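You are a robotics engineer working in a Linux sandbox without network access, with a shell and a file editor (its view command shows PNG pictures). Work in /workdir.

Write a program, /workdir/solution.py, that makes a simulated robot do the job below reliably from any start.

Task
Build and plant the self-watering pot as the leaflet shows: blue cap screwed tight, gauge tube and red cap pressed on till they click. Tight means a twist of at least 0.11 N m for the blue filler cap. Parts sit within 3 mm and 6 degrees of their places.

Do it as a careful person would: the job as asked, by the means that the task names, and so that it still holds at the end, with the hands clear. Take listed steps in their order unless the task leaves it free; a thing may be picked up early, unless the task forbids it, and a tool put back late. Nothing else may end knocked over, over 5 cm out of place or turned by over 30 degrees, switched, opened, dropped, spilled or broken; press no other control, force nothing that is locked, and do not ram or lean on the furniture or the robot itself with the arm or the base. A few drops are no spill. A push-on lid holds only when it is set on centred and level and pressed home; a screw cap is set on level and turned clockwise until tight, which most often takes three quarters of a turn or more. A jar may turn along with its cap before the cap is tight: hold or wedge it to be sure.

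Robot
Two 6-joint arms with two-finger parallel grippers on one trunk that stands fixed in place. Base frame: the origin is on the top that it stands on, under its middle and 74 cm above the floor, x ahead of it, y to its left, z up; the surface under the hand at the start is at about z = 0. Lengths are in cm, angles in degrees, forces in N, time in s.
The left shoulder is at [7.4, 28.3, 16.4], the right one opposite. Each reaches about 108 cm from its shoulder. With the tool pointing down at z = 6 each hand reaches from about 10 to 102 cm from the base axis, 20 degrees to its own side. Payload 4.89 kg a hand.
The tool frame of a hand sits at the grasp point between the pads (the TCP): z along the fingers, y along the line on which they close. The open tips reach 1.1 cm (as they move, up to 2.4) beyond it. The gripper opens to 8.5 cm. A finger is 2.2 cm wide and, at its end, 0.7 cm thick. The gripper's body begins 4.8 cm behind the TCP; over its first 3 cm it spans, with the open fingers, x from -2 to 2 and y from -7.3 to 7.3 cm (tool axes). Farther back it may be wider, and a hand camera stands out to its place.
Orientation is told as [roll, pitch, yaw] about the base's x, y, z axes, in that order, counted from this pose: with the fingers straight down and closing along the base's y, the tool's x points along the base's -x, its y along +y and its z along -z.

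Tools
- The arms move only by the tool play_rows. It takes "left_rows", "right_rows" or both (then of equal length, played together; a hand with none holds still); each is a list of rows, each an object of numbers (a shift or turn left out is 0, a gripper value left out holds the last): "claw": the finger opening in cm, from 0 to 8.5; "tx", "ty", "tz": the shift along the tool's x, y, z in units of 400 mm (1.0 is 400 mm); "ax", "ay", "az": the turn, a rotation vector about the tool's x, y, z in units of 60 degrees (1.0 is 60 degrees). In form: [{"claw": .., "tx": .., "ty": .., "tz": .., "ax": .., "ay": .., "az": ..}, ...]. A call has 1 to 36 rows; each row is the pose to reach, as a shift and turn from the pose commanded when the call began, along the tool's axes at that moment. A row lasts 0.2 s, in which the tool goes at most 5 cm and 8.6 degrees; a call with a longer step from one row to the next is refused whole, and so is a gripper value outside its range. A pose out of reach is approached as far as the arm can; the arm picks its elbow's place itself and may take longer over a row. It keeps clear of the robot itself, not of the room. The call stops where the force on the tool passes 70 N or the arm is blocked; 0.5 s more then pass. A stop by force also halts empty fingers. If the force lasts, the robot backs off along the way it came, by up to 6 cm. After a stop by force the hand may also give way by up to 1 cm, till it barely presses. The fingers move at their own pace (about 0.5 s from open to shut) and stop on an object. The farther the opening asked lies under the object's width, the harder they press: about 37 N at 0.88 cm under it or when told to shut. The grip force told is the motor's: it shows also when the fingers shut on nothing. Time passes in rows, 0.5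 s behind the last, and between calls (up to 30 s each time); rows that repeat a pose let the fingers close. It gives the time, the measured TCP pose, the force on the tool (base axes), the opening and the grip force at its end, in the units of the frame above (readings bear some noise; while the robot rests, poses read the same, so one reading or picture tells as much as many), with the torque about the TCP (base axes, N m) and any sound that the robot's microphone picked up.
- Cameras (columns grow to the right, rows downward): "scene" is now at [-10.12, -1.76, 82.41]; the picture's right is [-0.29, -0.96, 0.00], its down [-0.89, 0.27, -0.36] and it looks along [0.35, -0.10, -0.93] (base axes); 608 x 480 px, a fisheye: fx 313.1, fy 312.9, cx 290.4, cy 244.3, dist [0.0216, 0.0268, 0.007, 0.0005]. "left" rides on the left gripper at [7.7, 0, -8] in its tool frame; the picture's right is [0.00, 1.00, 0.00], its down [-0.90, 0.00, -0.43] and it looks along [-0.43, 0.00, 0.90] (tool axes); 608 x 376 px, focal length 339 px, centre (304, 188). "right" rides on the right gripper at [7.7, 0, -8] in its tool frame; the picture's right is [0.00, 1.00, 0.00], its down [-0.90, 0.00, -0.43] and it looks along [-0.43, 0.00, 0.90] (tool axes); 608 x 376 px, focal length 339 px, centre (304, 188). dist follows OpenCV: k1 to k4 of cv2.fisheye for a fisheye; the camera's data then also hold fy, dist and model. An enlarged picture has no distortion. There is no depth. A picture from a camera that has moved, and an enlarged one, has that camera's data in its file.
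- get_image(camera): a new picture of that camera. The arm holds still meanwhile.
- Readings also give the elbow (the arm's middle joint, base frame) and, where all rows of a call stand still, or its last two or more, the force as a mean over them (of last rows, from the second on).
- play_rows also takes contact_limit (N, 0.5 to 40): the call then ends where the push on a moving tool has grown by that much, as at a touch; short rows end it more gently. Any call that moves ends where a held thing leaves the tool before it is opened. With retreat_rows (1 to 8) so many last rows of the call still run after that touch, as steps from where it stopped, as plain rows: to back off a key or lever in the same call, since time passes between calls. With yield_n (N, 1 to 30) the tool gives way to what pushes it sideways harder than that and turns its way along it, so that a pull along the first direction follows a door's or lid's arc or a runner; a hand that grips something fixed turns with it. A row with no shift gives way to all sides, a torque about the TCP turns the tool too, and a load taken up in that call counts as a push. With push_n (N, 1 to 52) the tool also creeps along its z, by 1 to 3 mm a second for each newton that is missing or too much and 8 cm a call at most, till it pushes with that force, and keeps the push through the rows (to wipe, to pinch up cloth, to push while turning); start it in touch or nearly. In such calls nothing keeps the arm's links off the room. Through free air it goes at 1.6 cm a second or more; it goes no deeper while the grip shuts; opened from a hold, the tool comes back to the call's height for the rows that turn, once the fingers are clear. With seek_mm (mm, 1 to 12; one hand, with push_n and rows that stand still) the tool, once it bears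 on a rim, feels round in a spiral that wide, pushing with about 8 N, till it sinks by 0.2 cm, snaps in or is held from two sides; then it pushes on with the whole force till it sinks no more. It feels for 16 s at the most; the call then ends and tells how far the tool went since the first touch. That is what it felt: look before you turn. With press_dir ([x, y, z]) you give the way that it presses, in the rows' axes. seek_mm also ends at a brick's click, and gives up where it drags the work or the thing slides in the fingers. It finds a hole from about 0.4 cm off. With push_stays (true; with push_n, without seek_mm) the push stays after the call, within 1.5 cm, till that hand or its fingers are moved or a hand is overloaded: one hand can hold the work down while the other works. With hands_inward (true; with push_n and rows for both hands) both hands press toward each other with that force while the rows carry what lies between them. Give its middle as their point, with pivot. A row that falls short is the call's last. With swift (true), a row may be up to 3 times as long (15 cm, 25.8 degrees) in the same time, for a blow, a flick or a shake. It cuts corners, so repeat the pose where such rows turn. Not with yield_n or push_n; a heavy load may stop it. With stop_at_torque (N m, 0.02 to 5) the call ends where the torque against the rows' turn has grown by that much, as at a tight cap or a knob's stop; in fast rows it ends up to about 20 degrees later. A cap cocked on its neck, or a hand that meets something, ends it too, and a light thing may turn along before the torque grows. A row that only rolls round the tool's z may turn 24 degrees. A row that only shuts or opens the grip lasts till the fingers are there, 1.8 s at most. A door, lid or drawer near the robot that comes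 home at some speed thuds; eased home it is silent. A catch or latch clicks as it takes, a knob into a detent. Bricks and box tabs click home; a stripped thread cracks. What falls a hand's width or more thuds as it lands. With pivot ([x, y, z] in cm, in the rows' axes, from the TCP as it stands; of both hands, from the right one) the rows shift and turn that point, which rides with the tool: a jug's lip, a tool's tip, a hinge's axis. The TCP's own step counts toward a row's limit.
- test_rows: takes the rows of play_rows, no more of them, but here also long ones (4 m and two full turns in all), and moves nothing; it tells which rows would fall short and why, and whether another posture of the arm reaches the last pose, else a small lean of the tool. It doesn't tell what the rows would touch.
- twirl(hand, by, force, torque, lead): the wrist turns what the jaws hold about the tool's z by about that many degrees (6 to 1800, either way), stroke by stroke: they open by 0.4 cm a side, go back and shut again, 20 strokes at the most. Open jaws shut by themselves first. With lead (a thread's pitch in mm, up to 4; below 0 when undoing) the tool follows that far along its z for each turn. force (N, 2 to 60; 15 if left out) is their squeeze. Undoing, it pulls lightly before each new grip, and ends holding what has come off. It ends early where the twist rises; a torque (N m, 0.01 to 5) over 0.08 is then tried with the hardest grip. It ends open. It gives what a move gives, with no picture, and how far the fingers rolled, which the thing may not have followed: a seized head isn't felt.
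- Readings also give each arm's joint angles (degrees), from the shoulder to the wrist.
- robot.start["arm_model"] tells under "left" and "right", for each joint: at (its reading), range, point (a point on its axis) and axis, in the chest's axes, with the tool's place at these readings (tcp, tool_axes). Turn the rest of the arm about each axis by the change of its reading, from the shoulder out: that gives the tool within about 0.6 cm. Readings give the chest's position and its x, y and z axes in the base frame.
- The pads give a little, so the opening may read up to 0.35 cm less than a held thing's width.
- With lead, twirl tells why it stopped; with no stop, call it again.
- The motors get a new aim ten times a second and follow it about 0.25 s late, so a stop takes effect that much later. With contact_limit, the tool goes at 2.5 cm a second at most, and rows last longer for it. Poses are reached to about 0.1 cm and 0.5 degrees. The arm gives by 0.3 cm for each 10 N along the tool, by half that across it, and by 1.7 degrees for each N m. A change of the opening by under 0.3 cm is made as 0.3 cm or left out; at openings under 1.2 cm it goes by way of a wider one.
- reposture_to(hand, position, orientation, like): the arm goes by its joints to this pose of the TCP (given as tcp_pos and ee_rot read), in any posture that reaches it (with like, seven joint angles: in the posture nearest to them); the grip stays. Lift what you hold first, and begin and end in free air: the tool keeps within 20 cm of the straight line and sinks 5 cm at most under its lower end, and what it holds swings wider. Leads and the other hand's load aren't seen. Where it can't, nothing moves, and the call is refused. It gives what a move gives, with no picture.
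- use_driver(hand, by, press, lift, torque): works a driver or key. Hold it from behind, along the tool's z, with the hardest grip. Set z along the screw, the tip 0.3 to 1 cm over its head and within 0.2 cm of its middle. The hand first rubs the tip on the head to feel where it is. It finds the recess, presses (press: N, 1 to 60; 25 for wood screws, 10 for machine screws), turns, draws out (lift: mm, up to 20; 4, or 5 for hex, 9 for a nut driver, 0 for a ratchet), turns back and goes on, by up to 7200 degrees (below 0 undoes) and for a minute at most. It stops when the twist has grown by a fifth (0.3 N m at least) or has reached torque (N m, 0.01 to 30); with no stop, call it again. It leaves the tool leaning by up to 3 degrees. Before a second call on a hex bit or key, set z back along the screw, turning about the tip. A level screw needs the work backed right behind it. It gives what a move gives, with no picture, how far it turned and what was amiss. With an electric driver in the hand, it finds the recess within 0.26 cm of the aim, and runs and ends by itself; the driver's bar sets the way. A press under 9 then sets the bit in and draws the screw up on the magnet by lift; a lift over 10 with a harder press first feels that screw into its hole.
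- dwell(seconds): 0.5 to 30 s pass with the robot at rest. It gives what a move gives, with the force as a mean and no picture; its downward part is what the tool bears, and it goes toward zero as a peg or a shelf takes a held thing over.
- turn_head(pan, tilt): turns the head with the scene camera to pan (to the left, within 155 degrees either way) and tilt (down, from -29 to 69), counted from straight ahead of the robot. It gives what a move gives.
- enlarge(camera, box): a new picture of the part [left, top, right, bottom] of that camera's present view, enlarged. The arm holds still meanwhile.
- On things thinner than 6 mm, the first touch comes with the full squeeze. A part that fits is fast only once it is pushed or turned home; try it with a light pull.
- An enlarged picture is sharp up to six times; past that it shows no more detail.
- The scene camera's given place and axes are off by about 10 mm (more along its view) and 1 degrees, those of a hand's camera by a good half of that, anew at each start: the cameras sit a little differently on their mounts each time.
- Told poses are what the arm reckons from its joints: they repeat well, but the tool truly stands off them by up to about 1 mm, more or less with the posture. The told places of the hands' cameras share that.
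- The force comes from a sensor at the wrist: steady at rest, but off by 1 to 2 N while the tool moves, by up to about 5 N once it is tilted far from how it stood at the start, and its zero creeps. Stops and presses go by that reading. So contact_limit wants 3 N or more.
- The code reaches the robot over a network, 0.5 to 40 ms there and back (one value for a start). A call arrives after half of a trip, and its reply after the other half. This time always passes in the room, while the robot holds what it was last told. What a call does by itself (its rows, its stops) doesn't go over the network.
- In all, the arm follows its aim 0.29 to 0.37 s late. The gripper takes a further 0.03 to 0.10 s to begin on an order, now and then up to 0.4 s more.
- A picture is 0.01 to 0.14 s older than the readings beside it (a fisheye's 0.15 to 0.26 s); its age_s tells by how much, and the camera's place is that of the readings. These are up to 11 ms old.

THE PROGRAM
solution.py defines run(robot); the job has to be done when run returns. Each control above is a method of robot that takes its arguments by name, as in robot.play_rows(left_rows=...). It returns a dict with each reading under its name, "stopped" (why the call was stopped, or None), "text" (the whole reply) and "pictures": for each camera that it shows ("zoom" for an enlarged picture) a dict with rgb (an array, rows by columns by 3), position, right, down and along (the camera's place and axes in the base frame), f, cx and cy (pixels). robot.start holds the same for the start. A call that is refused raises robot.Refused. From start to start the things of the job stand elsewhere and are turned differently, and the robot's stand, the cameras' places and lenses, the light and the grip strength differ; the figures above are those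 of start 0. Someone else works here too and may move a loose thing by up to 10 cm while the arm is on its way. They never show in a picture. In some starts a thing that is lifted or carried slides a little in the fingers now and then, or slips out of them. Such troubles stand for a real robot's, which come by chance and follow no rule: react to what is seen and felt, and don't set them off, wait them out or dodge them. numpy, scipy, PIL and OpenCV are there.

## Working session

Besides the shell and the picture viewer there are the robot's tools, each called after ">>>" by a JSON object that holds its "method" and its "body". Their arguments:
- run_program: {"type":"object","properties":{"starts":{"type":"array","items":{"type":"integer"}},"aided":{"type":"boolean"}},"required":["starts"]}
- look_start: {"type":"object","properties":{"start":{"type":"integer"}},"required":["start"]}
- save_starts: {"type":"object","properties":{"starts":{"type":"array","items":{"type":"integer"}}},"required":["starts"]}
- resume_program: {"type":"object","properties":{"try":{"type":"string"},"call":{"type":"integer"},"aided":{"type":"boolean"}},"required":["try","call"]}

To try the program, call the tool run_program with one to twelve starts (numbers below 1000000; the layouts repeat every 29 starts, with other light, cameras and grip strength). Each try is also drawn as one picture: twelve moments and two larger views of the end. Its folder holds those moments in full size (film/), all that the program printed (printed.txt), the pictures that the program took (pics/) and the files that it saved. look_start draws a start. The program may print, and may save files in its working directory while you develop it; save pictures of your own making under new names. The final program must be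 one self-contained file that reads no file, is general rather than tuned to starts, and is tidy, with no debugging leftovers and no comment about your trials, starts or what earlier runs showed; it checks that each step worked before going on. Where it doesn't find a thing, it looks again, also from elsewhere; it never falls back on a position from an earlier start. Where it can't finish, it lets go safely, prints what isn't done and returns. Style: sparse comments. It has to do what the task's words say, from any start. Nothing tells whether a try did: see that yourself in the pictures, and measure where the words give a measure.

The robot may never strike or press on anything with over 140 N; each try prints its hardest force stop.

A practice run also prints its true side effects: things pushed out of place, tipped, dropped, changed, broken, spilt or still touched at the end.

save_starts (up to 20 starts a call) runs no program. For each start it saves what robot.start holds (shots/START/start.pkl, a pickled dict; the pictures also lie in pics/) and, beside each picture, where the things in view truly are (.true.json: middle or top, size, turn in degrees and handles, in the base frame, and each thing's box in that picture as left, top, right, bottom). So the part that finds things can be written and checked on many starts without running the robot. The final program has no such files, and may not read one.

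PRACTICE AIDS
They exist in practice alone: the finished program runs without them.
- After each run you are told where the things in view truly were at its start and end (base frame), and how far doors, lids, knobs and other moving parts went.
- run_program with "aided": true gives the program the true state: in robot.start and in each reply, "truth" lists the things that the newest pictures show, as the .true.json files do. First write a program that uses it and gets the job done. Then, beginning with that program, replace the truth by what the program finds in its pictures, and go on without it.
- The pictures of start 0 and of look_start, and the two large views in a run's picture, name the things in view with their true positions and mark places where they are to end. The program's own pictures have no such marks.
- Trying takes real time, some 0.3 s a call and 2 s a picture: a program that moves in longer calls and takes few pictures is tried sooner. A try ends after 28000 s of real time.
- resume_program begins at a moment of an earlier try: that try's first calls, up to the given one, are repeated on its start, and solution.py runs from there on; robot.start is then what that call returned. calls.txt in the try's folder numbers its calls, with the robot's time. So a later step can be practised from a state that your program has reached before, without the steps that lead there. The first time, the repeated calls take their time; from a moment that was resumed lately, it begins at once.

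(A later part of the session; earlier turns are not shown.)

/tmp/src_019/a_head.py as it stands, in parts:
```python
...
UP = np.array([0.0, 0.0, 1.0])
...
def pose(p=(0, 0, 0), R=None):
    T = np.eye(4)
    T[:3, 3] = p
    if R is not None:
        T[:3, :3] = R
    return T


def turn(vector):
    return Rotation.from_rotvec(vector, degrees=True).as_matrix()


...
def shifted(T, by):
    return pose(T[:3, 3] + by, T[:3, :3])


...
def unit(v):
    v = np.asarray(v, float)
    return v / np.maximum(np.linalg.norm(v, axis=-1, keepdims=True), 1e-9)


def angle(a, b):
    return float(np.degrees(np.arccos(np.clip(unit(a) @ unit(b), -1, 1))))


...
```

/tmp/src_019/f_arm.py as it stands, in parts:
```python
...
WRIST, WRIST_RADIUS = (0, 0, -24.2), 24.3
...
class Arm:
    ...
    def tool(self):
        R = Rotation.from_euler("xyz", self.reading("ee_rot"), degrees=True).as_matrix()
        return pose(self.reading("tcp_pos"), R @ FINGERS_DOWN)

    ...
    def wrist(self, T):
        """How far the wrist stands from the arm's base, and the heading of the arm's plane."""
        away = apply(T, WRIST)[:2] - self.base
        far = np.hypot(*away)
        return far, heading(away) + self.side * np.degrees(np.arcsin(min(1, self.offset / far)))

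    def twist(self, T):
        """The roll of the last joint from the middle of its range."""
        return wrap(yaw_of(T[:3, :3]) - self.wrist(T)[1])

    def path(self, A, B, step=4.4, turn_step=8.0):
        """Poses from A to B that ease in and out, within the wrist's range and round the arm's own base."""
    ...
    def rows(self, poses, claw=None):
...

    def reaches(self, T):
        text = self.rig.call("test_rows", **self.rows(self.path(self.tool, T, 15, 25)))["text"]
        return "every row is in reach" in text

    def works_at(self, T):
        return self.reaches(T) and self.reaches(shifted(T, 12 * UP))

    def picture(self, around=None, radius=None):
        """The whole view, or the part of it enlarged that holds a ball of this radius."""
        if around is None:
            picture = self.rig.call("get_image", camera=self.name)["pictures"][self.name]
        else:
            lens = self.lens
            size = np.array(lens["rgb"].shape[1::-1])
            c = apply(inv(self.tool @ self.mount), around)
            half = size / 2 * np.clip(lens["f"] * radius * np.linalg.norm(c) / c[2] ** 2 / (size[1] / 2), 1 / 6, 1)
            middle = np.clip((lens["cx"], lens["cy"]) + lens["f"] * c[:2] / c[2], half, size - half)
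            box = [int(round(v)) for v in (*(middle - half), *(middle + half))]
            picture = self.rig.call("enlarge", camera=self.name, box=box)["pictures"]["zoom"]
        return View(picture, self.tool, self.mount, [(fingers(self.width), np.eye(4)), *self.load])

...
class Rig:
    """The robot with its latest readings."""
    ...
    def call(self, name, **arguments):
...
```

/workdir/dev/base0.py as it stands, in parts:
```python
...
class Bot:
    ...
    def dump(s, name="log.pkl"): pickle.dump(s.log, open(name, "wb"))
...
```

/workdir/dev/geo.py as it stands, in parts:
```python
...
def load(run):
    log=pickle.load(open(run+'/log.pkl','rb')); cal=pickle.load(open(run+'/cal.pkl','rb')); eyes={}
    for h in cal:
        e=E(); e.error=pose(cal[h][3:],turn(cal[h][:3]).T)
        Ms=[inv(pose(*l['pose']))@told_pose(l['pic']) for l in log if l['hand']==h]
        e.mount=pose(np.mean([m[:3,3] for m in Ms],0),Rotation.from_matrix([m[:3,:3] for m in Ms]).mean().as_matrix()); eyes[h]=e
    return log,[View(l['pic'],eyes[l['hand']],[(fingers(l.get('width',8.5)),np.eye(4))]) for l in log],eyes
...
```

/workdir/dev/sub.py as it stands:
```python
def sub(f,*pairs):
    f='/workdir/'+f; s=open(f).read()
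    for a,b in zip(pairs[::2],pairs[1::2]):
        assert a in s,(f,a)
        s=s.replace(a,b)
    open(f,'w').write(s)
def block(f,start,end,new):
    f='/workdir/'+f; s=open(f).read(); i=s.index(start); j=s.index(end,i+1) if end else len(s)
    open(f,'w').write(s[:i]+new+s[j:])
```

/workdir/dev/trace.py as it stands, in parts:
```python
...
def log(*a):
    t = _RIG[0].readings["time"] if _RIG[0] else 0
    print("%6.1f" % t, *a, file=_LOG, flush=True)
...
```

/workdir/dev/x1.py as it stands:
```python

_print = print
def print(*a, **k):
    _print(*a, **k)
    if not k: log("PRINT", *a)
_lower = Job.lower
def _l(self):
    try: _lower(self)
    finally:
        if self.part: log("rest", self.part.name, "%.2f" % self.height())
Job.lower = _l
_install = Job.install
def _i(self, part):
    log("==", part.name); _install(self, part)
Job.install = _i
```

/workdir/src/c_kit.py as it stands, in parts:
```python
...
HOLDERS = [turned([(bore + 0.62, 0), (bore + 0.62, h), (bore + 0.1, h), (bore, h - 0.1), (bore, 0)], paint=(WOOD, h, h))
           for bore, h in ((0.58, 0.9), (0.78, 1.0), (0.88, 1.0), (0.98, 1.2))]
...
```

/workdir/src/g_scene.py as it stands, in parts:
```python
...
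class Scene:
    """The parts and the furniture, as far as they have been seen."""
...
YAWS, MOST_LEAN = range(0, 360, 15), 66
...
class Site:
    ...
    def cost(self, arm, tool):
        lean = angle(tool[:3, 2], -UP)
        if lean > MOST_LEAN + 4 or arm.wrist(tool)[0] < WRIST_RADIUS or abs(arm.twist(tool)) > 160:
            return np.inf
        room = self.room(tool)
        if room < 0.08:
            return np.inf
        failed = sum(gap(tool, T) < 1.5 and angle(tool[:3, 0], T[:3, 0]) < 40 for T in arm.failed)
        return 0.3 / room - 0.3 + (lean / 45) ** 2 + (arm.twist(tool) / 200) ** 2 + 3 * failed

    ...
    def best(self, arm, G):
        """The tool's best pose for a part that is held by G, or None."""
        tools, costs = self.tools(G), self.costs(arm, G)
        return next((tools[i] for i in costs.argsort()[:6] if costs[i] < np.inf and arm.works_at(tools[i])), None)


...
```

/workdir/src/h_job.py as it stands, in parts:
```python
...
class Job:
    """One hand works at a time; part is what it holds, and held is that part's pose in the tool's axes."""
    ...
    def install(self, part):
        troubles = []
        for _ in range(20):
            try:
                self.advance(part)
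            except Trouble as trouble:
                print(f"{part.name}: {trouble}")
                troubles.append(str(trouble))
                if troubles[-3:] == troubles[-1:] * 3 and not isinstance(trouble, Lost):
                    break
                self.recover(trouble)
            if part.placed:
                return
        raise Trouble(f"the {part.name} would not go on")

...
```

```bash
cd /workdir && grep -n "/tmp\|workdir\|13001" runs/020_start13001/log.txt | head -2; awk '/TOPPLED/,0' runs/020_start13001/log.txt | grep -v " spot .* q0.[0-3]" | cut -c1-260
```

```text
42:  72.9 /workdir/runs/020_start13001 13001
 268.2 TOPPLED
 268.2 == strainer
 268.2 grasp strainer right Seat 0>0 lean 0 yaw 15 twist -7 room 1.00 G [0.   0.   4.98] 0.3s
 272.3 #87 refit STRAINER q0.01 p0.12 n212 at [ 30.1  -18.32   0.4 ] d [-0.21 -0.29  0.  ] r [0. 0. 0.] t0
 272.3 PRINT strainer: the strainer is not where it was
 278.6 #88 spot STRAINER q0.87 p0.61 n184 at [ 29.71 -21.07   1.11] d [-0.11 -0.   -0.07] r [-2.5  0.4  1.3] t80
 278.6 FOUND strainer (array([ 29.47, -22.67,   1.38]), 80) TRUE [29.4, -22.6, 1.3] yaw 142.0 tilt 81 z [-0.2, 2.9]
 278.6 grasp strainer right Clearing 80>0 lean 16 yaw 81 twist 87 room 1.00 G [-2.18  0.    3.46] 1.1s
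 290.2 #91 refit STRAINER q0.82 p0.37 n216 at [ 29.66 -21.14   1.15] d [-0.06 -0.08  0.04] r [ 1.4 -0.2 -0.1] t82
 296.6   r play_rows {'contact_limit': 5} tcp [ 29.15 -24.2    4.7 ] F [0.2 0.1 0.9] M [-0.06  0.02 -0.01] w 4.52  right hand out of reach, approached as far as the arm can: row 22 (row 22: the arm would meet the robot's body; short by 0.3 cm and 0.0 degrees)
 296.6 #92 refit STRAINER q0.84 p0.38 n209 at [ 29.65 -21.14   1.14] d [-0.01  0.   -0.01] r [-0.2  0.  -0. ] t82
 297.5   r play_rows {} tcp [ 29.15 -24.2    4.7 ] F [0.4 0.5 0.8] M [-0.1   0.05  0.  ] w 4.52  right hand out of reach, approached as far as the arm can: row 1 (row 1: the arm would meet the robot's body; short by 0.9 cm and 0.0 degrees)
 298.4   r play_rows {} tcp [ 29.15 -24.2    4.7 ] F [0.2 0.4 0.6] M [-0.07  0.01  0.  ] w 4.52  right hand out of reach, approached as far as the arm can: row 1 (row 1: the arm would meet the robot's body; short by 0.9 cm and 0.0 degrees)
 299.3   r play_rows {} tcp [ 29.15 -24.2    4.7 ] F [0.3 0.3 1. ] M [-0.08  0.03 -0.01] w 4.52  right hand out of reach, approached as far as the arm can: row 1 (row 1: the arm would meet the robot's body; short by 0.9 cm and 0.0 degrees)
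 300.1   r play_rows {} tcp [ 29.15 -24.2    4.7 ] F [0.2 0.1 0.9] M [-0.05  0.02 -0.01] w 4.52  right hand out of reach, approached as far as the arm can: row 1 (row 1: the arm would meet the robot's body; short by 0.9 cm and 0.0 degrees)
 301.0   r play_rows {} tcp [ 29.15 -24.2    4.7 ] F [-0.1  0.3  0.9] M [-0.08 -0.01 -0.02] w 4.52  right hand out of reach, approached as far as the arm can: row 1 (row 1: the arm would meet the robot's body; short by 0.9 cm and 0.0 degrees)
 301.8   r play_rows {} tcp [ 29.15 -24.2    4.7 ] F [0.4 0.4 0.8] M [-0.09  0.05  0.  ] w 4.52  right hand out of reach, approached as far as the arm can: row 1 (row 1: the arm would meet the robot's body; short by 0.9 cm and 0.0 degrees)
 301.8 PRINT strainer: the right hand did not get there (out of reach)
 304.3 grasp strainer right Clearing 82>0 lean 23 yaw 77 twist 85 room 0.35 G [-2.11  0.56  3.46] 0.8s
 309.3 #93 refit STRAINER q0.82 p0.38 n215 at [ 29.64 -21.17   1.14] d [-0.   -0.04 -0.  ] r [-0.1  0.  -0.1] t81
 318.5   r play_rows {'contact_limit': 5} tcp [ 29.74 -24.28   3.73] F [0.5 0.2 0.6] M [-0.04  0.05  0.01] w 2.92 
 318.5 #94 refit STRAINER q0.82 p0.26 n203 at [ 29.64 -21.17   1.14] d [-0.    0.    0.01] r [ 0.2 -0.   0. ] t82
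 321.3   grip 0.96 -> 2.18 34.8 F [ 0.6 -0.1  0.5]
 323.8 #95 check_hold STRAINER q0.87 p0.26 n171 at [ 29.65 -21.08   2.84] d [-0.08  0.    0.1 ] r [-0.   0.1  0. ] t82
 330.0   r play_rows {} tcp [ 27.87 -29.84  13.76] F [0.6 1.  0.7] M [-0.13  0.    0.07] w 2.18  right hand out of reach, approached as far as the arm can: row 20 (row 20: the arm would meet the robot's body; short by 0.3 cm and 7.0 degrees)
 330.9   r play_rows {} tcp [ 27.87 -29.83  13.75] F [0.2 0.7 1.1] M [-0.17 -0.03  0.02] w 2.18  right hand out of reach, approached as far as the arm can: row 1 (row 1: the arm would meet the robot's body; short by 0.3 cm and 7.0 degrees)
 331.7   r play_rows {} tcp [ 27.87 -29.83  13.75] F [0.6 1.2 1. ] M [-0.18 -0.01  0.06] w 2.18  right hand out of reach, approached as far as the arm can: row 1 (row 1: the arm would meet the robot's body; short by 0.3 cm and 7.0 degrees)
 332.6   r play_rows {} tcp [ 27.87 -29.83  13.75] F [0.4 0.9 1.1] M [-0.19 -0.02  0.05] w 2.18  right hand out of reach, approached as far as the arm can: row 1 (row 1: the arm would meet the robot's body; short by 0.3 cm and 7.0 degrees)
 333.5   r play_rows {} tcp [ 27.87 -29.83  13.75] F [0.7 0.8 0.9] M [-0.15  0.    0.07] w 2.18  right hand out of reach, approached as far as the arm can: row 1 (row 1: the arm would meet the robot's body; short by 0.3 cm and 7.0 degrees)
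 334.3   r play_rows {} tcp [ 27.87 -29.83  13.75] F [0.6 1.1 1. ] M [-0.18  0.    0.07] w 2.18  right hand out of reach, approached as far as the arm can: row 1 (row 1: the arm would meet the robot's body; short by 0.3 cm and 7.0 degrees)
 334.3 PRINT strainer: the right hand did not get there (out of reach)
 343.6 #96 check_hold STRAINER q0.89 p0.52 n171 at [ 27.03 -28.26   2.95] d [-0.02 -0.    0.03] r [ 0.  0. -0.] t0
 347.2   r play_rows {'contact_limit': 3} tcp [ 28.19 -26.25   3.95] F [-0.1 -1.2  1.5] M [ 0.13 -0.01 -0.12] w 2.18 stopped in row 9 (right hand): the force on the tool changed by as much as was asked; the commanded pose now l
 348.6   grip 2.96 -> 3.03 0.0 F [-0.3 -1.6  0.4]
 351.1 grasp strainer right Seat 0>0 lean 0 yaw 0 twist -1 room 1.00 G [0.   0.   4.98] 0.3s
 358.0 #97 refit STRAINER q0.88 p0.55 n211 at [ 27.02 -28.22   0.4 ] d [-0.04 -0.01 -0.  ] r [0. 0. 0.] t0
 366.2   r play_rows {'contact_limit': 5} tcp [ 27.05 -28.23   5.43] F [0.3 0.1 0.2] M [-0.02  0.02  0.01] w 4.52 
 366.2 #98 refit STRAINER q0.91 p0.44 n215 at [ 27.01 -28.23   0.4 ] d [-0.01 -0.    0.  ] r [0. 0. 0.] t0
 369.0   grip 0.96 -> 2.18 34.6 F [0.8 0.1 0.6]
 371.5 #99 check_hold STRAINER q0.92 p0.35 n183 at [ 26.99 -28.23   2.2 ] d [0.01 0.02 0.01] r [ 0.   0.1 -0. ] t0
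 376.1 #100 track_assembly ? q0.79 p1.00 n793 at [32.07  4.19  0.  ] d [ 0.03 -0.04  0.  ] r [0. 0. 0.] t0
 376.1 #101 check_hold STRAINER q0.85 p0.45 n184 at [27.23  1.66  9.11] d [ 0.   -0.01  0.01] r [ 0.1  0.1 -0. ] t0
 376.1 #102 track_mouth M3 q0.72 p1.00 n342 at [32.08  4.26  5.1 ] d [0.01 0.01 0.  ] r [0. 0. 0.] t0
 377.8 #103 check_hold STRAINER q0.88 p0.43 n183 at [27.19  1.56  6.78] d [ 0.02  0.   -0.01] r [-0.   0.1 -0. ] t0
 377.8 #104 track_mouth M3 q0.60 p1.00 n264 at [32.08  4.26  5.1 ] d [-0.  0.  0.] r [0. 0. 0.] t0
 379.2 #105 check_hold STRAINER q0.87 p0.40 n183 at [27.22  1.55  6.78] d [-0.  0.  0.] r [-0. -0.  0.] t0
 379.2 #106 track_mouth M3 q0.65 p1.00 n265 at [32.09  4.25  5.1 ] d [ 0. -0.  0.] r [0. 0. 0.] t0
 380.6 #107 check_hold STRAINER q0.89 p0.42 n183 at [27.2   1.6   6.78] d [ 0. -0. -0.] r [ 0. -0. -0.] t0
 380.6 #108 track_mouth M3 q0.62 p1.00 n265 at [32.08  4.26  5.1 ] d [-0.  0.  0.] r [0. 0. 0.] t0
 388.2   r play_rows {'contact_limit': 4} tcp [27.2   1.55  8.85] F [0.3 0.1 1.3] M [-0.02  0.03  0.  ] w 2.18 stopped in row 28 (right hand): the force on the tool changed by as much as was asked; the commanded pose now 
 388.2 rest strainer 0.00
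 389.6   grip 2.96 -> 2.96 0.1 F [0.  0.  0.5]
 392.1 #109 track_assembly ? q0.83 p1.00 n634 at [32.09  4.18  0.  ] d [ 0.01 -0.02  0.  ] r [ 0.   0.  -0.1] t0
 392.1 #110 inspect STRAINER q0.90 p0.71 n174 at [27.24  1.57  3.91] d [ 0.04 -0.    0.01] r [-0.2  0.2 -0. ] t0
 392.1 #111 inspect STRAINER q0.89 p0.69 n174 at [27.22  1.55  3.96] d [ 0.02 -0.02 -0.74] r [-0.2  0.2  0. ] t0
 392.1 PRINT OK
```

```bash
cd /workdir && python3 - <<'E'
exec(open('/workdir/dev/sub.py').read())
block('src/f_arm.py','    def reaches(self','    def picture(self','''    def reaches(self, T):
        """Tells whether the hand can come down to T, with a little to spare toward the arm's own base."""
        T = shifted(T, 0.6 * unit((*(self.base - T[:2, 3]), 0)))
        poses = self.path(self.tool, shifted(T, 14 * UP), 15, 25) + [shifted(T, z * UP) for z in range(11, -2, -3)]
        return "every row is in reach" in self.rig.call("test_rows", **self.rows(poses))["text"]

''')
sub('src/g_scene.py','arm.works_at(','arm.reaches(',
'''        lean = angle(tool[:3, 2], -UP)
        if lean > MOST_LEAN + 4 or arm.wrist(tool)[0] < WRIST_RADIUS or''','''        lean, far = angle(tool[:3, 2], -UP), arm.wrist(tool)[0]
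        if lean > MOST_LEAN + 4 or far < WRIST_RADIUS + min(2, lean / 8) or''')
E
dev/build.sh dev/trace.py dev/x1.py dev/x4.py; cat > dev/xs.py <<'E'
import sys,glob,re
for d in sorted(glob.glob('/workdir/runs/%s_start*'%sys.argv[1]), key=lambda s:int(s.split('start')[1])):
    L=open(d+'/log.txt').read().splitlines(); print('##',d.split('/')[-1]); on=False; last=None
    for l in L:
        w=l.split(); on=on or w[1] in('TOPPLED','DROPPED','PRINT')
        if not on: continue
        if w[1]=='grasp': o=' '.join(w[1:w.index('G')])
        elif w[1] in('FOUND','PRINT','DROPPED','rest','no'): o=re.sub(r'array|\s+',' ',' '.join(w[1:]))[:150]
        elif 'passed its limit' in l: o='FORCE STOP'
        else: continue
        if o!=last: print(' ',w[0],o)
        last=o
E
```

```text
1572 solution.py
```

>>> {"method": "run_program", "body": {"starts": [20001,20002,21003,21004,22005,22006,23007,24008,25009,26010,27011,28012], "aided": true}}

```text
start 20001: the program ran to its end; ended at 176 s after 95 calls; force stops 0; side effects: none; picture: runs/021_start20001/film.png
truly, at the start (base frame, cm): pot tank middle [39.7, 0.2, 2.8], turned 131.0 degrees; grey deck middle [39.9, 29.0, 2.1], turned 41.0 degrees; green strainer middle [30.6, -32.9, 2.1], turned 98.0 degrees; black inner pot middle [40.3, -21.1, 2.6], turned -92.0 degrees; baby alocasia middle [39.2, -31.1, 4.5], turned -92.0 degrees; blue filler cap middle [26.9, -8.7, 1.2], turned 103.0 degrees; red gauge cap middle [26.2, -25.0, 1.1], turned 9.0 degrees; self-watering pot leaflet middle [60.5, 3.0, 13.3], turned -90.0 degrees; tube plug middle [54.3, -57.0, 0.7], turned 90.0 degrees; blue planter tray middle [35.0, 32.0, 0.8], turned -90.0 degrees; teal planter tray middle [34.1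, -25.9, 0.8], turned -92.0 degrees; tube plug middle [54.3, -58.9, 0.7], turned 90.0 degrees; tube plug middle [54.3, -60.8, 0.7], turned 90.0 degrees
truly, at the end (base frame, cm): pot tank middle [39.7, 0.2, 2.8], turned 131.0 degrees; clay wick middle [27.2, 35.6, 0.9], turned -103.0 degrees; yellow float middle [28.0, 32.0, 4.2], turned -90.0 degrees; grey deck middle [39.9, 29.0, 2.1], turned 41.0 degrees; green strainer middle [30.6, -32.9, 2.1], turned 98.0 degrees; black inner pot middle [40.3, -21.1, 2.6], turned -92.0 degrees; baby alocasia middle [39.2, -31.1, 4.5], turned -92.0 degrees; blue filler cap middle [26.9, -8.7, 1.2], turned 103.0 degrees; clear gauge tube middle [28.0, 25.5, 2.9], turned -90.0 degrees; red gauge cap middle [26.2, -25.0, 1.1], turned 9.0 degrees
wick: slipped
wick: no way to grip the wick
wick: no way to grip the wick
wick: no way to grip the wick
FAILED the wick would not go on

start 20002: the program ran to its end; ended at 172 s after 97 calls; force stops 0; side effects: none; picture: runs/021_start20002/film.png
truly, at the start (base frame, cm): pot tank middle [27.3, 7.8, 2.8], turned 149.0 degrees; yellow float middle [23.0, 32.0, 4.2], turned -90.0 degrees; grey deck middle [33.2, 35.4, 1.9], turned -178.0 degrees; black inner pot middle [36.0, -21.0, 2.6], turned -90.0 degrees; baby alocasia middle [35.3, -31.0, 4.5], turned -90.0 degrees; blue filler cap middle [20.8, -31.8, 1.6], turned 88.0 degrees; clear gauge tube middle [23.0, 25.5, 2.9], turned -90.0 degrees; red gauge cap middle [29.7, -42.1, 0.7], turned -143.0 degrees; self-watering pot leaflet middle [55.8, 4.5, 13.3], turned -91.0 degrees; teal planter tray middle [30.0, -26.0, 0.8], turned -90.0 degrees; tube plug middle [49.3, -57.0, 0.7], turned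 90.0 degrees; blue planter tray middle [30.0, 32.0, 0.8], turned -90.0 degrees
truly, at the end (base frame, cm): pot tank middle [27.3, 7.8, 2.8], turned 149.0 degrees; clay wick middle [23.8, 38.3, 1.8], turned -72.0 degrees; yellow float middle [23.0, 32.0, 4.2], turned -90.0 degrees; grey deck middle [33.2, 35.4, 1.9], turned -178.0 degrees; green strainer middle [20.3, -44.3, 1.7], turned -177.0 degrees; black inner pot middle [36.0, -21.0, 2.6], turned -90.0 degrees; baby alocasia middle [35.3, -31.0, 4.5], turned -90.0 degrees; blue filler cap middle [20.8, -31.8, 1.6], turned 88.0 degrees; clear gauge tube middle [23.0, 25.5, 2.9], turned -90.0 degrees; red gauge cap middle [29.7, -42.1, 0.7], turned -143.0 degrees
wick: slipped
wick: no way to grip the wick
wick: no way to grip the wick
wick: no way to grip the wick
FAILED the wick would not go on

start 21003: the program ran to its end; ended at 248 s after 434 calls; force stops 0; side effects: none; picture: runs/021_start21003/film.png
truly, at the start (base frame, cm): pot tank middle [25.5, 0.8, 2.8], turned 130.0 degrees; grey deck middle [37.5, 27.0, 2.1], turned 96.0 degrees; green strainer middle [24.6, -20.5, 2.1], turned 80.0 degrees; black inner pot middle [34.4, -19.8, 2.6], turned -88.0 degrees; baby alocasia middle [34.0, -29.8, 4.5], turned -88.0 degrees; blue filler cap middle [27.0, -29.4, 1.6], turned -167.0 degrees; red gauge cap middle [27.0, -25.0, 1.1], turned -98.0 degrees; self-watering pot leaflet middle [56.0, 4.8, 13.3], turned -89.0 degrees; teal planter tray middle [28.5, -25.0, 0.8], turned -88.0 degrees; blue planter tray middle [30.0, 32.0, 0.8], turned -90.0 degrees
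truly, at the end (base frame, cm): pot tank middle [25.5, 0.8, 2.8], turned 130.0 degrees; clay wick middle [28.1, -2.4, 2.2], turned -155.0 degrees; yellow float middle [18.8, 32.6, 1.2], turned -48.0 degrees; grey deck middle [37.5, 27.0, 2.1], turned 96.0 degrees; green strainer middle [24.6, -20.5, 2.1], turned 80.0 degrees; black inner pot middle [34.4, -19.8, 2.6], turned -88.0 degrees; baby alocasia middle [34.0, -29.8, 4.5], turned -88.0 degrees; blue filler cap middle [27.0, -29.4, 1.6], turned -167.0 degrees; clear gauge tube middle [23.0, 25.4, 2.9], turned -90.0 degrees; red gauge cap middle [27.0, -25.0, 1.1], turned -98.0 degrees
float: slipped
float: the left hand did not get there (stopped in row 6 (left hand): the held thing left the tool; the commanded pose is now the measured one)
float: no way to grip the float
float: no way to grip the float
float: no way to grip the float
FAILED the float would not go on

start 21004: the program ran to its end; ended at 194 s after 142 calls; force stops 0; side effects: none; picture: runs/021_start21004/film.png
truly, at the start (base frame, cm): pot tank middle [37.0, 8.0, 2.8], turned 95.0 degrees; grey deck middle [49.5, 34.1, 2.3], turned 12.0 degrees; green strainer middle [32.9, -30.9, 2.1], turned -96.0 degrees; black inner pot middle [41.0, -21.0, 2.6], turned -90.0 degrees; baby alocasia middle [40.3, -31.0, 4.5], turned -90.0 degrees; blue filler cap middle [27.6, -45.8, 1.2], turned 114.0 degrees; clear gauge tube middle [28.0, 25.5, 2.9], turned -90.0 degrees; red gauge cap middle [24.3, -36.5, 1.1], turned -70.0 degrees; teal planter tray middle [35.0, -26.0, 0.8], turned -90.0 degrees; self-watering pot leaflet middle [60.5, 3.0, 13.3], turned -90.0 degrees; blue planter tray middle [35.0, 32.0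, 0.8], turned -90.0 degrees
truly, at the end (base frame, cm): pot tank middle [37.0, 8.0, 2.8], turned 95.0 degrees; clay wick middle [37.4, 4.0, 2.2], turned -55.0 degrees; yellow float middle [34.1, 9.8, 4.6], turned -126.0 degrees; grey deck middle [49.5, 34.1, 2.3], turned 12.0 degrees; green strainer middle [32.9, -30.9, 2.1], turned -96.0 degrees; black inner pot middle [41.0, -21.0, 2.6], turned -90.0 degrees; baby alocasia middle [40.3, -31.0, 4.5], turned -90.0 degrees; blue filler cap middle [27.6, -45.8, 1.2], turned 114.0 degrees; clear gauge tube middle [28.0, 25.5, 2.9], turned -90.0 degrees; red gauge cap middle [24.3, -36.5, 1.1], turned -70.0 degrees
float: slipped
OK

start 22005: the program ran to its end; ended at 249 s after 168 calls; force stops 0; side effects: none; picture: runs/021_start22005/film.png
truly, at the start (base frame, cm): pot tank middle [28.9, 4.9, 2.8], turned 19.0 degrees; grey deck middle [39.9, 35.0, 2.1], turned 87.0 degrees; green strainer middle [23.2, -31.7, 2.1], turned 108.0 degrees; black inner pot middle [41.0, -21.0, 2.6], turned -90.0 degrees; baby alocasia middle [40.3, -31.0, 4.5], turned -90.0 degrees; blue filler cap middle [33.2, -15.6, 1.6], turned -167.0 degrees; clear gauge tube middle [28.0, 25.5, 2.9], turned -90.0 degrees; red gauge cap middle [29.9, -36.5, 1.1], turned 21.0 degrees; self-watering pot leaflet middle [61.0, 0.2, 13.3], turned -90.0 degrees; teal planter tray middle [35.0, -26.0, 0.8], turned -90.0 degrees; blue planter tray middle [35.0, 32.0, 0.8], turned -90.0 degrees
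truly, at the end (base frame, cm): pot tank middle [28.9, 4.9, 2.8], turned 19.0 degrees; clay wick middle [25.1, 3.5, 2.2], turned -101.0 degrees; grey deck middle [28.9, 4.9, 5.5], turned 20.0 degrees; green strainer middle [23.2, -31.7, 2.1], turned 108.0 degrees; black inner pot middle [41.0, -21.0, 2.6], turned -90.0 degrees; baby alocasia middle [40.3, -31.0, 4.5], turned -90.0 degrees; blue filler cap middle [33.2, -15.6, 1.6], turned -167.0 degrees; clear gauge tube middle [28.0, 25.5, 2.9], turned -90.0 degrees; red gauge cap middle [29.9, -36.5, 1.1], turned 21.0 degrees
deck: slipped
OK

start 22006: the program ran to its end; ended at 234 s after 170 calls; force stops 0; side effects: none; picture: runs/021_start22006/film.png
truly, at the start (base frame, cm): pot tank middle [38.5, 4.6, 2.8], turned -15.0 degrees; grey deck middle [48.9, 35.1, 2.4], turned -8.0 degrees; green strainer middle [33.1, -25.4, 2.1], turned -16.0 degrees; black inner pot middle [41.0, -21.0, 2.6], turned -90.0 degrees; baby alocasia middle [40.3, -31.0, 4.5], turned -90.0 degrees; blue filler cap middle [34.9, -36.2, 1.6], turned 24.0 degrees; clear gauge tube middle [28.0, 25.5, 2.9], turned -90.0 degrees; red gauge cap middle [25.7, -9.3, 0.7], turned 73.0 degrees; self-watering pot leaflet middle [61.4, 2.0, 13.3], turned -90.0 degrees; blue planter tray middle [35.0, 32.0, 0.8], turned -90.0 degrees; teal planter tray middle [35.0, -26.0, 0.8], turned -90.0 degrees
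truly, at the end (base frame, cm): pot tank middle [38.5, 4.6, 2.8], turned -15.0 degrees; clay wick middle [34.7, 5.5, 2.2], turned -75.0 degrees; grey deck middle [38.5, 4.5, 5.5], turned -15.0 degrees; green strainer middle [33.1, -25.4, 2.1], turned -16.0 degrees; black inner pot middle [41.0, -21.0, 2.6], turned -90.0 degrees; baby alocasia middle [40.3, -31.0, 4.5], turned -90.0 degrees; blue filler cap middle [34.9, -36.2, 1.6], turned 24.0 degrees; clear gauge tube middle [28.0, 25.5, 2.9], turned -90.0 degrees; red gauge cap middle [25.7, -9.3, 0.7], turned 73.0 degrees
deck: slipped
OK

start 23007: the program ran to its end; ended at 312 s after 221 calls; force stops 0; side effects: none; picture: runs/021_start23007/film.png
truly, at the start (base frame, cm): pot tank middle [35.5, -5.3, 2.8], turned -38.0 degrees; yellow float middle [28.0, 27.0, 4.2], turned -90.0 degrees; grey deck middle [39.2, 31.1, 2.0], turned 167.0 degrees; green strainer middle [28.2, -33.0, 2.1], turned 163.0 degrees; black inner pot middle [41.0, -26.0, 2.6], turned -90.0 degrees; baby alocasia middle [40.3, -36.0, 4.5], turned -90.0 degrees; blue filler cap middle [34.5, -26.4, 1.6], turned 104.0 degrees; clear gauge tube middle [28.0, 20.5, 2.9], turned -90.0 degrees; red gauge cap middle [23.5, -39.9, 1.1], turned -20.0 degrees; self-watering pot leaflet middle [60.7, -6.2, 13.3], turned -89.0 degrees; teal planter tray middle [35.0, -31.0, 0.8], turned -90.0 degrees; tube plug middle [54.3, -62.0, 0.7], turned 90.0 degrees; tube plug middle [54.3, -63.9, 0.7], turned 90.0 degrees; blue planter tray middle [35.0, 27.0, 0.8], turned -90.0 degrees; tube plug middle [54.3, -65.8, 0.7], turned 90.0 degrees; tube plug middle [54.3, -67.7, 0.7], turned 90.0 degrees
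truly, at the end (base frame, cm): pot tank middle [35.5, -5.3, 2.8], turned -38.0 degrees; clay wick middle [32.3, -2.9, 2.2], turned -143.0 degrees; yellow float middle [38.8, -4.4, 4.6], turned -113.0 degrees; grey deck middle [35.5, -5.4, 5.5], turned -38.0 degrees; green strainer middle [38.4, -10.1, 5.6], turned -177.0 degrees; black inner pot middle [41.0, -26.0, 2.6], turned -90.0 degrees; baby alocasia middle [40.3, -36.0, 4.5], turned -90.0 degrees; blue filler cap middle [34.5, -26.4, 1.6], turned 104.0 degrees; clear gauge tube middle [28.0, 20.5, 2.9], turned -90.0 degrees; red gauge cap middle [23.5, -39.9, 1.1], turned -20.0 degrees
strainer: slipped
OK

start 24008: the program ran to its end; ended at 447 s after 239 calls; force stops 0; side effects: none; picture: runs/021_start24008/film.png
truly, at the start (base frame, cm): pot tank middle [29.7, -7.0, 2.8], turned 123.0 degrees; yellow float middle [28.0, 27.0, 4.2], turned -90.0 degrees; grey deck middle [38.9, 23.9, 2.1], turned -81.0 degrees; green strainer middle [33.9, -42.3, 2.1], turned 115.0 degrees; black inner pot middle [41.0, -26.0, 2.6], turned -90.0 degrees; baby alocasia middle [40.3, -36.0, 4.5], turned -90.0 degrees; blue filler cap middle [31.5, -27.7, 1.6], turned 171.0 degrees; red gauge cap middle [28.5, -47.8, 0.7], turned -68.0 degrees; self-watering pot leaflet middle [60.5, -2.0, 13.3], turned -90.0 degrees; teal planter tray middle [35.0, -31.0, 0.8], turned -90.0 degrees; blue planter tray middle [35.0, 27.0, 0.8], turned -90.0 degrees; tube plug middle [54.3, -62.0, 0.7], turned 90.0 degrees; tube plug middle [54.3, -63.9, 0.7], turned 90.0 degrees; tube plug middle [54.3, -65.8, 0.7], turned 90.0 degrees
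truly, at the end (base frame, cm): pot tank middle [29.7, -7.0, 2.8], turned 123.0 degrees; clay wick middle [31.9, -10.4, 2.2], turned -178.0 degrees; yellow float middle [26.2, -6.9, 4.6], turned -133.0 degrees; grey deck middle [29.7, -7.0, 5.5], turned 122.0 degrees; black inner pot middle [41.0, -26.0, 2.6], turned -90.0 degrees; baby alocasia middle [40.3, -36.0, 4.5], turned -90.0 degrees; blue filler cap middle [28.6, -1.5, 6.4], turned 154.0 degrees; clear gauge tube middle [28.0, 20.5, 2.9], turned -90.0 degrees; red gauge cap middle [28.5, -47.8, 0.7], turned -68.0 degrees
blue cap: slipped
OK

start 25009: the program ran to its end; ended at 505 s after 300 calls; force stops 0; side effects: none; picture: runs/021_start25009/film.png
truly, at the start (base frame, cm): pot tank middle [36.2, 2.4, 2.8], turned -141.0 degrees; yellow float middle [28.0, 27.0, 4.2], turned -90.0 degrees; grey deck middle [39.4, 31.2, 2.0], turned -46.0 degrees; green strainer middle [27.8, -17.5, 1.7], turned -105.0 degrees; black inner pot middle [41.0, -26.0, 2.6], turned -90.0 degrees; baby alocasia middle [40.3, -36.0, 4.5], turned -90.0 degrees; blue filler cap middle [33.2, -40.0, 1.6], turned -151.0 degrees; clear gauge tube middle [28.0, 20.5, 2.9], turned -90.0 degrees; red gauge cap middle [25.3, -38.4, 1.1], turned 25.0 degrees; self-watering pot leaflet middle [61.2, 2.4, 13.3], turned -88.0 degrees; blue planter tray middle [35.0, 27.0, 0.8], turned -90.0 degrees; teal planter tray middle [35.0, -31.0, 0.8], turned -90.0 degrees
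truly, at the end (base frame, cm): pot tank middle [36.2, 2.4, 2.8], turned -141.0 degrees; clay wick middle [39.3, 4.9, 2.2], turned -172.0 degrees; yellow float middle [36.4, -1.1, 4.6], turned -142.0 degrees; grey deck middle [36.2, 2.4, 5.5], turned -142.0 degrees; black inner pot middle [41.0, -26.0, 2.6], turned -90.0 degrees; baby alocasia middle [40.3, -36.0, 4.5], turned -90.0 degrees; blue filler cap middle [30.9, 0.7, 6.4], turned -51.0 degrees; clear gauge tube middle [36.4, -1.1, 7.6], turned -52.0 degrees; red gauge cap middle [25.3, -38.4, 1.1], turned 25.0 degrees
gauge tube: slipped
OK

start 26010: the program ran to its end; ended at 543 s after 321 calls; force stops 0; side effects: none; picture: runs/021_start26010/film.png
truly, at the start (base frame, cm): pot tank middle [31.9, -0.4, 2.8], turned -149.0 degrees; grey deck middle [41.0, 35.6, 2.0], turned -85.0 degrees; green strainer middle [31.9, -19.5, 2.1], turned 134.0 degrees; black inner pot middle [41.0, -21.0, 2.6], turned -90.0 degrees; baby alocasia middle [40.3, -31.0, 4.5], turned -90.0 degrees; blue filler cap middle [34.8, -45.2, 1.2], turned -32.0 degrees; clear gauge tube middle [28.0, 25.5, 2.9], turned -90.0 degrees; red gauge cap middle [23.2, -33.4, 1.1], turned -76.0 degrees; self-watering pot leaflet middle [60.8, 3.2, 13.3], turned -90.0 degrees; teal planter tray middle [35.0, -26.0, 0.8], turned -90.0 degrees; blue planter tray middle [35.0, 32.0, 0.8], turned -90.0 degrees
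truly, at the end (base frame, cm): pot tank middle [31.9, -0.4, 2.8], turned -149.0 degrees; clay wick middle [35.4, 1.6, 2.2], turned -90.0 degrees; yellow float middle [31.6, -3.9, 4.6], turned -154.0 degrees; grey deck middle [31.9, -0.4, 5.5], turned -150.0 degrees; black inner pot middle [41.0, -21.0, 2.6], turned -90.0 degrees; baby alocasia middle [40.3, -31.0, 4.5], turned -90.0 degrees; blue filler cap middle [26.4, -1.3, 6.4], turned 16.0 degrees; clear gauge tube middle [31.6, -3.9, 7.6], turned -88.0 degrees; red gauge cap middle [31.6, -3.9, 10.0], turned -127.0 degrees
red cap: slipped
OK

start 27011: the program ran to its end; ended at 925 s after 1396 calls; force stops 0; side effects: none; picture: runs/021_start27011/film.png
truly, at the start (base frame, cm): pot tank middle [31.8, 0.0, 2.8], turned 57.0 degrees; yellow float middle [28.0, 32.0, 4.2], turned -90.0 degrees; grey deck middle [44.4, 36.9, 2.2], turned -175.0 degrees; green strainer middle [23.1, -34.8, 2.1], turned -166.0 degrees; black inner pot middle [41.0, -21.0, 2.6], turned -90.0 degrees; baby alocasia middle [40.3, -31.0, 4.5], turned -90.0 degrees; blue filler cap middle [29.9, -43.2, 1.2], turned -113.0 degrees; clear gauge tube middle [28.0, 25.5, 2.9], turned -90.0 degrees; red gauge cap middle [34.3, -19.9, 1.1], turned 83.0 degrees; self-watering pot leaflet middle [60.9, 3.2, 13.3], turned -91.0 degrees; teal planter tray middle [35.0, -26.0, 0.8], turned -90.0 degrees; blue planter tray middle [35.0, 32.0, 0.8], turned -90.0 degrees
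truly, at the end (base frame, cm): pot tank middle [31.8, 0.0, 2.8], turned 57.0 degrees; clay wick middle [29.7, -3.4, 2.2], turned -168.0 degrees; yellow float middle [30.5, 3.2, 4.6], turned 171.0 degrees; grey deck middle [31.8, -0.1, 5.5], turned 57.0 degrees; green strainer middle [26.9, -28.0, 1.3], turned -99.0 degrees; black inner pot middle [41.0, -21.0, 2.6], turned -90.0 degrees; baby alocasia middle [40.3, -31.0, 4.5], turned -90.0 degrees; blue filler cap middle [29.9, -43.2, 1.2], turned -113.0 degrees; clear gauge tube middle [28.0, 25.5, 2.9], turned -90.0 degrees; red gauge cap middle [34.3, -19.9, 1.1], turned 83.0 degrees
strainer: the strainer is not where it was
FAILED the strainer would not go on

start 28012: the program ran to its end; ended at 152 s after 81 calls; force stops 0; side effects: none; picture: runs/021_start28012/film.png
truly, at the start (base frame, cm): pot tank middle [31.0, 2.7, 2.8], turned -135.0 degrees; grey deck middle [43.0, 35.0, 2.1], turned -131.0 degrees; green strainer middle [33.7, -32.8, 2.1], turned 54.0 degrees; black inner pot middle [41.0, -21.0, 2.6], turned -90.0 degrees; baby alocasia middle [40.3, -31.0, 4.5], turned -90.0 degrees; blue filler cap middle [23.3, -43.7, 1.2], turned -86.0 degrees; red gauge cap middle [30.7, -21.7, 1.1], turned 85.0 degrees; self-watering pot leaflet middle [61.2, -0.6, 13.3], turned -91.0 degrees; teal planter tray middle [35.0, -26.0, 0.8], turned -90.0 degrees; blue planter tray middle [35.0, 32.0, 0.8], turned -90.0 degrees
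truly, at the end (base frame, cm): pot tank middle [31.0, 2.7, 2.8], turned -135.0 degrees; clay wick middle [28.0, 38.0, 1.8], turned -90.0 degrees; yellow float middle [28.0, 32.0, 4.2], turned -90.0 degrees; grey deck middle [43.0, 35.0, 2.1], turned -131.0 degrees; green strainer middle [33.7, -32.8, 2.1], turned 54.0 degrees; black inner pot middle [41.0, -21.0, 2.6], turned -90.0 degrees; baby alocasia middle [40.3, -31.0, 4.5], turned -90.0 degrees; blue filler cap middle [23.3, -43.7, 1.2], turned -86.0 degrees; clear gauge tube middle [28.0, 25.5, 2.9], turned -90.0 degrees; red gauge cap middle [30.7, -21.7, 1.1], turned 85.0 degrees
wick: the wick is not where it was
wick: no way to grip the wick
wick: no way to grip the wick
wick: no way to grip the wick
FAILED the wick would not go on
```

```bash
cd /workdir && python3 dev/xs.py 021 | cut -c1-170 | awk '/^##/{n=0} n++<16'; awk '/== wick/,0' runs/021_start28012/log.txt | head -12 | cut -c1-170
```

```text
## 021_start20001
  105.4 DROPPED at [29. 35.1 13.21]
  105.4 PRINT wick: slipped
  113.6 FOUND wick ( ([27.12, 35.58, 0.9 ]), 90) TRUE [27.2, 35.6, 0.9] yaw -103.0 tilt 90 z [0.3, 1.5]
  113.6 no grasp left wick
  119.2 no grasp right wick
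  122.8 no grasp left wick
  127.6 no grasp right wick
  127.6 PRINT wick: no way to grip the wick
  137.7 no grasp left wick
  139.5 no grasp right wick
  142.8 no grasp left wick
  147.3 no grasp right wick
  147.3 PRINT wick: no way to grip the wick
  157.4 no grasp left wick
  159.2 no grasp right wick
## 021_start20002
  105.0 DROPPED at [23.66 38.17 13.19]
  105.0 PRINT wick: slipped
  111.5 FOUND wick ( ([23.89, 38.3 , 0.9 ]), 89) TRUE [23.8, 38.3, 1.8] yaw -72.0 tilt 90 z [1.2, 2.4]
  111.5 no grasp left wick
  117.2 no grasp right wick
  120.7 no grasp left wick
  125.0 no grasp right wick
  125.0 PRINT wick: no way to grip the wick
  134.7 no grasp left wick
  136.4 no grasp right wick
  139.7 no grasp left wick
  143.9 no grasp right wick
  143.9 PRINT wick: no way to grip the wick
  153.8 no grasp left wick
  155.7 no grasp right wick
## 021_start21003
  140.2 DROPPED at [23.41 31.92 9.97]
  140.2 PRINT float: slipped
  145.6 PRINT float: the left hand did not get there (stopped in row 6 (left hand): the held thing left the tool; the commanded pose is now the measured one)
  153.6 FOUND float ( ([18.69, 32.66, 1.15]), 92) TRUE [18.8, 32.6, 1.2] yaw -48.0 tilt 90 z [0.2, 2.1]
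  153.6 no grasp left float
  161.3 no grasp right float
  168.7 no grasp left float
  177.2 no grasp right float
  177.2 PRINT float: no way to grip the float
  190.0 no grasp left float
  192.9 no grasp right float
  199.8 no grasp left float
  208.1 no grasp right float
  208.1 PRINT float: no way to grip the float
  221.0 no grasp left float
## 021_start21004
  146.7 DROPPED at [29.83 26.47 14.89]
  146.7 PRINT float: slipped
  154.6 FOUND float ( ([30.86, 26.93, 4.15]), 0) TRUE [30.9, 26.9, 4.2] yaw -76.0 tilt 0 z [0.4, 7.9]
  154.6 grasp float left Seat 0>0 lean 0 yaw -0 twist 4 room 1.00
  186.2 rest float 0.01
  190.0 PRINT OK
## 021_start22005
  180.6 DROPPED at [36.59 24.99 12.81]
  180.6 PRINT deck: slipped
  189.4 FOUND deck ( ([37.34, 28.61, 1.95]), 5) TRUE [37.3, 28.6, 2.0] yaw 74.0 tilt 5 z [0.4, 3.5]
  189.4 grasp deck left Seat 5>0 lean 5 yaw 44 twist 47 room 0.60
  238.8 rest deck 0.03
  242.9 PRINT OK
## 021_start22006
  176.6 DROPPED at [40.13 20.53 14.04]
  176.6 PRINT deck: slipped
  184.4 FOUND deck ( ([43.64, 19.93, 2.17]), 0) TRUE [43.6, 19.9, 2.3] yaw -10.0 tilt 0 z [1.4, 3.1]
  184.4 grasp deck left Seat 0>0 lean 0 yaw -40 twist -28 room 0.60
  224.8 rest deck 0.00
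  228.6 PRINT OK
## 021_start23007
  261.0 DROPPED at [ 28.77 -32.78 12.75]
  261.0 PRINT strainer: slipped
  268.5 FOUND strainer ( ([ 28.27, -32.67, 2.05]), 0) TRUE [28.3, -32.6, 2.1] yaw 161.0 tilt 0 z [0.4, 3.7]
  268.5 grasp strainer right Seat 0>0 lean 0 yaw -15 twist -4 room 1.00
  303.7 rest strainer -0.07
  307.5 PRINT OK
## 021_start24008
  272.7 DROPPED at [ 31.1 -24.74 12.9 ]
  272.7 PRINT blue cap: slipped
  280.5 FOUND blue cap ( ([ 31.12, -24.76, 1.55]), 0) TRUE [31.1, -24.7, 1.6] yaw 165.0 tilt 0 z [0.4, 2.7]
  280.5 grasp blue cap right Seat 0>0 lean 0 yaw -0 twist -8 room 0.98
  319.3 rest blue cap 0.57
  440.5 PRINT OK
## 021_start25009
  439.3 DROPPED at [29.02 17.75 14.97]
  439.3 PRINT gauge tube: slipped
  447.0 FOUND gauge tube ( ([28.93, 17.85, 2.9 ]), 0) TRUE [29.0, 17.8, 2.9] yaw -78.0 tilt 0 z [0.4, 5.4]
  447.0 grasp gauge tube left Seat 0>0 lean 0 yaw -30 twist -7 room 1.00
  489.5 rest gauge tube 0.20
  498.8 PRINT OK
## 021_start26010
  479.7 DROPPED at [30.35 -9.03 15.56]
  479.7 PRINT red cap: slipped
  488.3 FOUND red cap ( ([29.85, -9.21, 0.7 ]), 0) TRUE [29.8, -9.2, 0.7] yaw -54.0 tilt 0 z [0.0, 1.4]
  488.3 grasp red cap right Seat 0>0 lean 16 yaw 120 twist 97 room 0.60
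  531.8 rest red cap 0.14
  538.7 PRINT OK
## 021_start27011
  213.0 PRINT strainer: the strainer is not where it was
  218.9 FOUND strainer ( ([ 31.04, -34.65, 1.38]), 81) TRUE [31.0, -34.6, 1.4] yaw -119.0 tilt 81 z [-0.2, 2.9]
  218.9 no grasp right strainer
  227.2 no grasp left strainer
  230.3 grasp strainer right Clearing 81>83 lean 7 yaw 2 twist 15 room 0.90
  261.8 no grasp right strainer
  266.9 no grasp left strainer
  269.9 grasp strainer right Clearing 83>83 lean 5 yaw 0 twist -1 room 1.00
  300.0 no grasp right strainer
  305.3 no grasp left strainer
  308.4 grasp strainer right Clearing 83>83 lean 5 yaw -0 twist -2 room 1.00
  338.6 no grasp right strainer
  343.7 no grasp left strainer
  346.9 grasp strainer right Clearing 83>83 lean 5 yaw -0 twist -2 room 1.00
  377.0 no grasp right strainer
## 021_start28012
  85.2 PRINT wick: the wick is not where it was
  92.7 FOUND wick ( ([22.53, 1.4 , 0.5 ]), 90) TRUE [28.0, 38.0, 1.8] yaw -90.0 tilt 0 z [0.4, 3.2]
  92.7 no grasp right wick
  100.9 no grasp left wick
  109.2 no grasp right wick
  109.2 PRINT wick: no way to grip the wick
  115.8 no grasp right wick
  118.7 no grasp left wick
  126.9 no grasp right wick
  126.9 PRINT wick: no way to grip the wick
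  133.8 no grasp right wick
  136.7 no grasp left wick
  145.6 no grasp right wick
  145.6 PRINT wick: no way to grip the wick
  145.6 PRINT FAILED the wick would not go on
  74.8 == wick
  74.8 grasp wick right Seat 0>0 lean 8 yaw 45 twist -7 room 0.64 G [-0.24 -0.24  3.83] 1.5s
  85.2 #41 refit WICK q0.13 p0.29 n186 at [20.84 -1.19 -0.  ] d [-0.15  0.38  0.  ] r [0. 0. 0.] t0
  85.2 PRINT wick: the wick is not where it was
  92.7 #42 spot WICK q0.08 p0.71 n52 at [23.41 -0.24  0.8 ] d [-0.06 -0.04  0.  ] r [0. 0. 0.] t0
  92.7 #43 spot WICK q0.39 p0.51 n109 at [31.    9.72 -0.  ] d [0.04 0.03 0.  ] r [0. 0. 0.] t0
  92.7 #44 spot WICK q0.67 p0.67 n56 at [28.89 -5.36  0.8 ] d [-0.12  0.    0.  ] r [0. 0. 0.] t0
  92.7 #45 spot WICK q0.12 p0.79 n74 at [23.59  1.3   0.8 ] d [-0.13  0.02  0.  ] r [0. 0. 0.] t0
  92.7 #46 spot WICK q0.72 p0.80 n61 at [21.53  0.42  0.49] d [-0.08  0.13 -0.01] r [ 0.2 -0.1 -5.4] t90
  92.7 #47 spot WICK q0.00 p1.00 n0 at [36.99 12.4   0.5 ] d [0. 0. 0.] r [0. 0. 0.] t90
  92.7 #48 spot WICK q0.54 p0.57 n97 at [31.96 10.75  0.49] d [ 0.1  -0.13 -0.01] r [-0.3  0.  -4.1] t90
  92.7 #49 spot WICK q0.27 p0.73 n90 at [25.24 -1.72  1.31] d [0.13 0.04 0.01] r [-0.2 -0.1  4.3] t90
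```

```bash
cd /workdir && grep -c test_rows runs/021_start20001/calls.txt; awk '$1<75' runs/021_start28012/log.txt | grep "WICK\|H[0-3] q0.[5-9]" | cut -c1-120; cat >> dev/trace.py <<'E'
_call3 = Rig.call; _TF = open("tests.txt", "w")
def _c3(self, name, **k):
    o = _call3(self, name, **k)
    if name == "test_rows":
        a = self.arms["right_rows" in k]; r = list(k.values())[0]; n = len(r); r = r[-1]
        T = a.tool @ pose([40 * r["t" + c] for c in "xyz"], turn([60 * r["a" + c] for c in "xyz"]))
        _print("%.1f" % self.readings["time"], a.name, T[:3, 3].round(1), "dir", T[:3, 2].round(2), "far %.1f twist %.0f n%d" % (a.wrist(T)[0], a.twist(T), n), o["text"].replace("\n", " ")[:330], file=_TF, flush=True)
    return o
Rig.call = _c3
_fnd = Job.plan
def _pl(self, part):
    sc = self.scene
    _pickle.dump(dict(part=sc.parts.index(part), poses=[(p.pose, p.placed) for p in [sc.tank, *sc.parts]], trays=sc.trays, holders=[(HOLDERS.index(s), T) for s, T in sc.holders]), open("ov/scene_%04d.pkl" % self.rig.readings["time"], "wb"))
    return _fnd(self, part)
Job.plan = _pl
E
cat >> dev/lib.py <<'E'
def loadscene(f):
    d = pickle.load(open(f, 'rb')); sc = Scene(); sc.trays = d['trays']; sc.holders = [(HOLDERS[i], T) for i, T in d['holders']]
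    for p, (T, placed) in zip([sc.tank, *sc.parts], d['poses']): p.pose, p.placed = T, placed
    return sc, sc.parts[d['part']]
def fakerig():
    class R: start = pickle.load(open('/workdir/shots/0/start.pkl', 'rb'))
    return Rig(R())
E
sed -i 's/for _ in range(20):/for _ in range(8):/' src/h_job.py; dev/build.sh dev/trace.py dev/x1.py dev/x4.py; sed -i 's/for _ in range(8):\n            try/XX/' src/h_job.py; grep -n "range(8)" src/h_job.py
```

```text
3
  34.7 #4 note_holder H2 q0.71 p0.66 n279 at [28.   31.99  0.4 ] d [ 0.14 -0.09  0.  ] r [0. 0. 0.] t0
  34.7 #9 note_holder H3 q0.70 p0.53 n294 at [28.02 25.49  0.4 ] d [-0.09 -0.09  0.  ] r [0. 0. 0.] t0
  34.7 #10 note_holder H0 q0.65 p0.56 n209 at [28.01 37.98  0.4 ] d [ 0.15 -0.22  0.  ] r [0. 0. 0.] t0
  34.7 #28 spot WICK q0.54 p0.77 n93 at [28.   37.99  0.4 ] d [0.   0.05 0.  ] r [0. 0. 0.] t0
  34.7 #29 spot WICK q0.81 p0.36 n63 at [20.99 -1.57 -0.  ] d [-0.03  0.06  0.  ] r [0. 0. 0.] t0
  74.8 #33 note_holder H1 q0.78 p0.73 n270 at [ 27.96 -20.05   0.4 ] d [ 0.04 -0.05  0.  ] r [0. 0. 0.] t0
1587 solution.py
366:        for turns in range(8):
431:        for _ in range(8):
```

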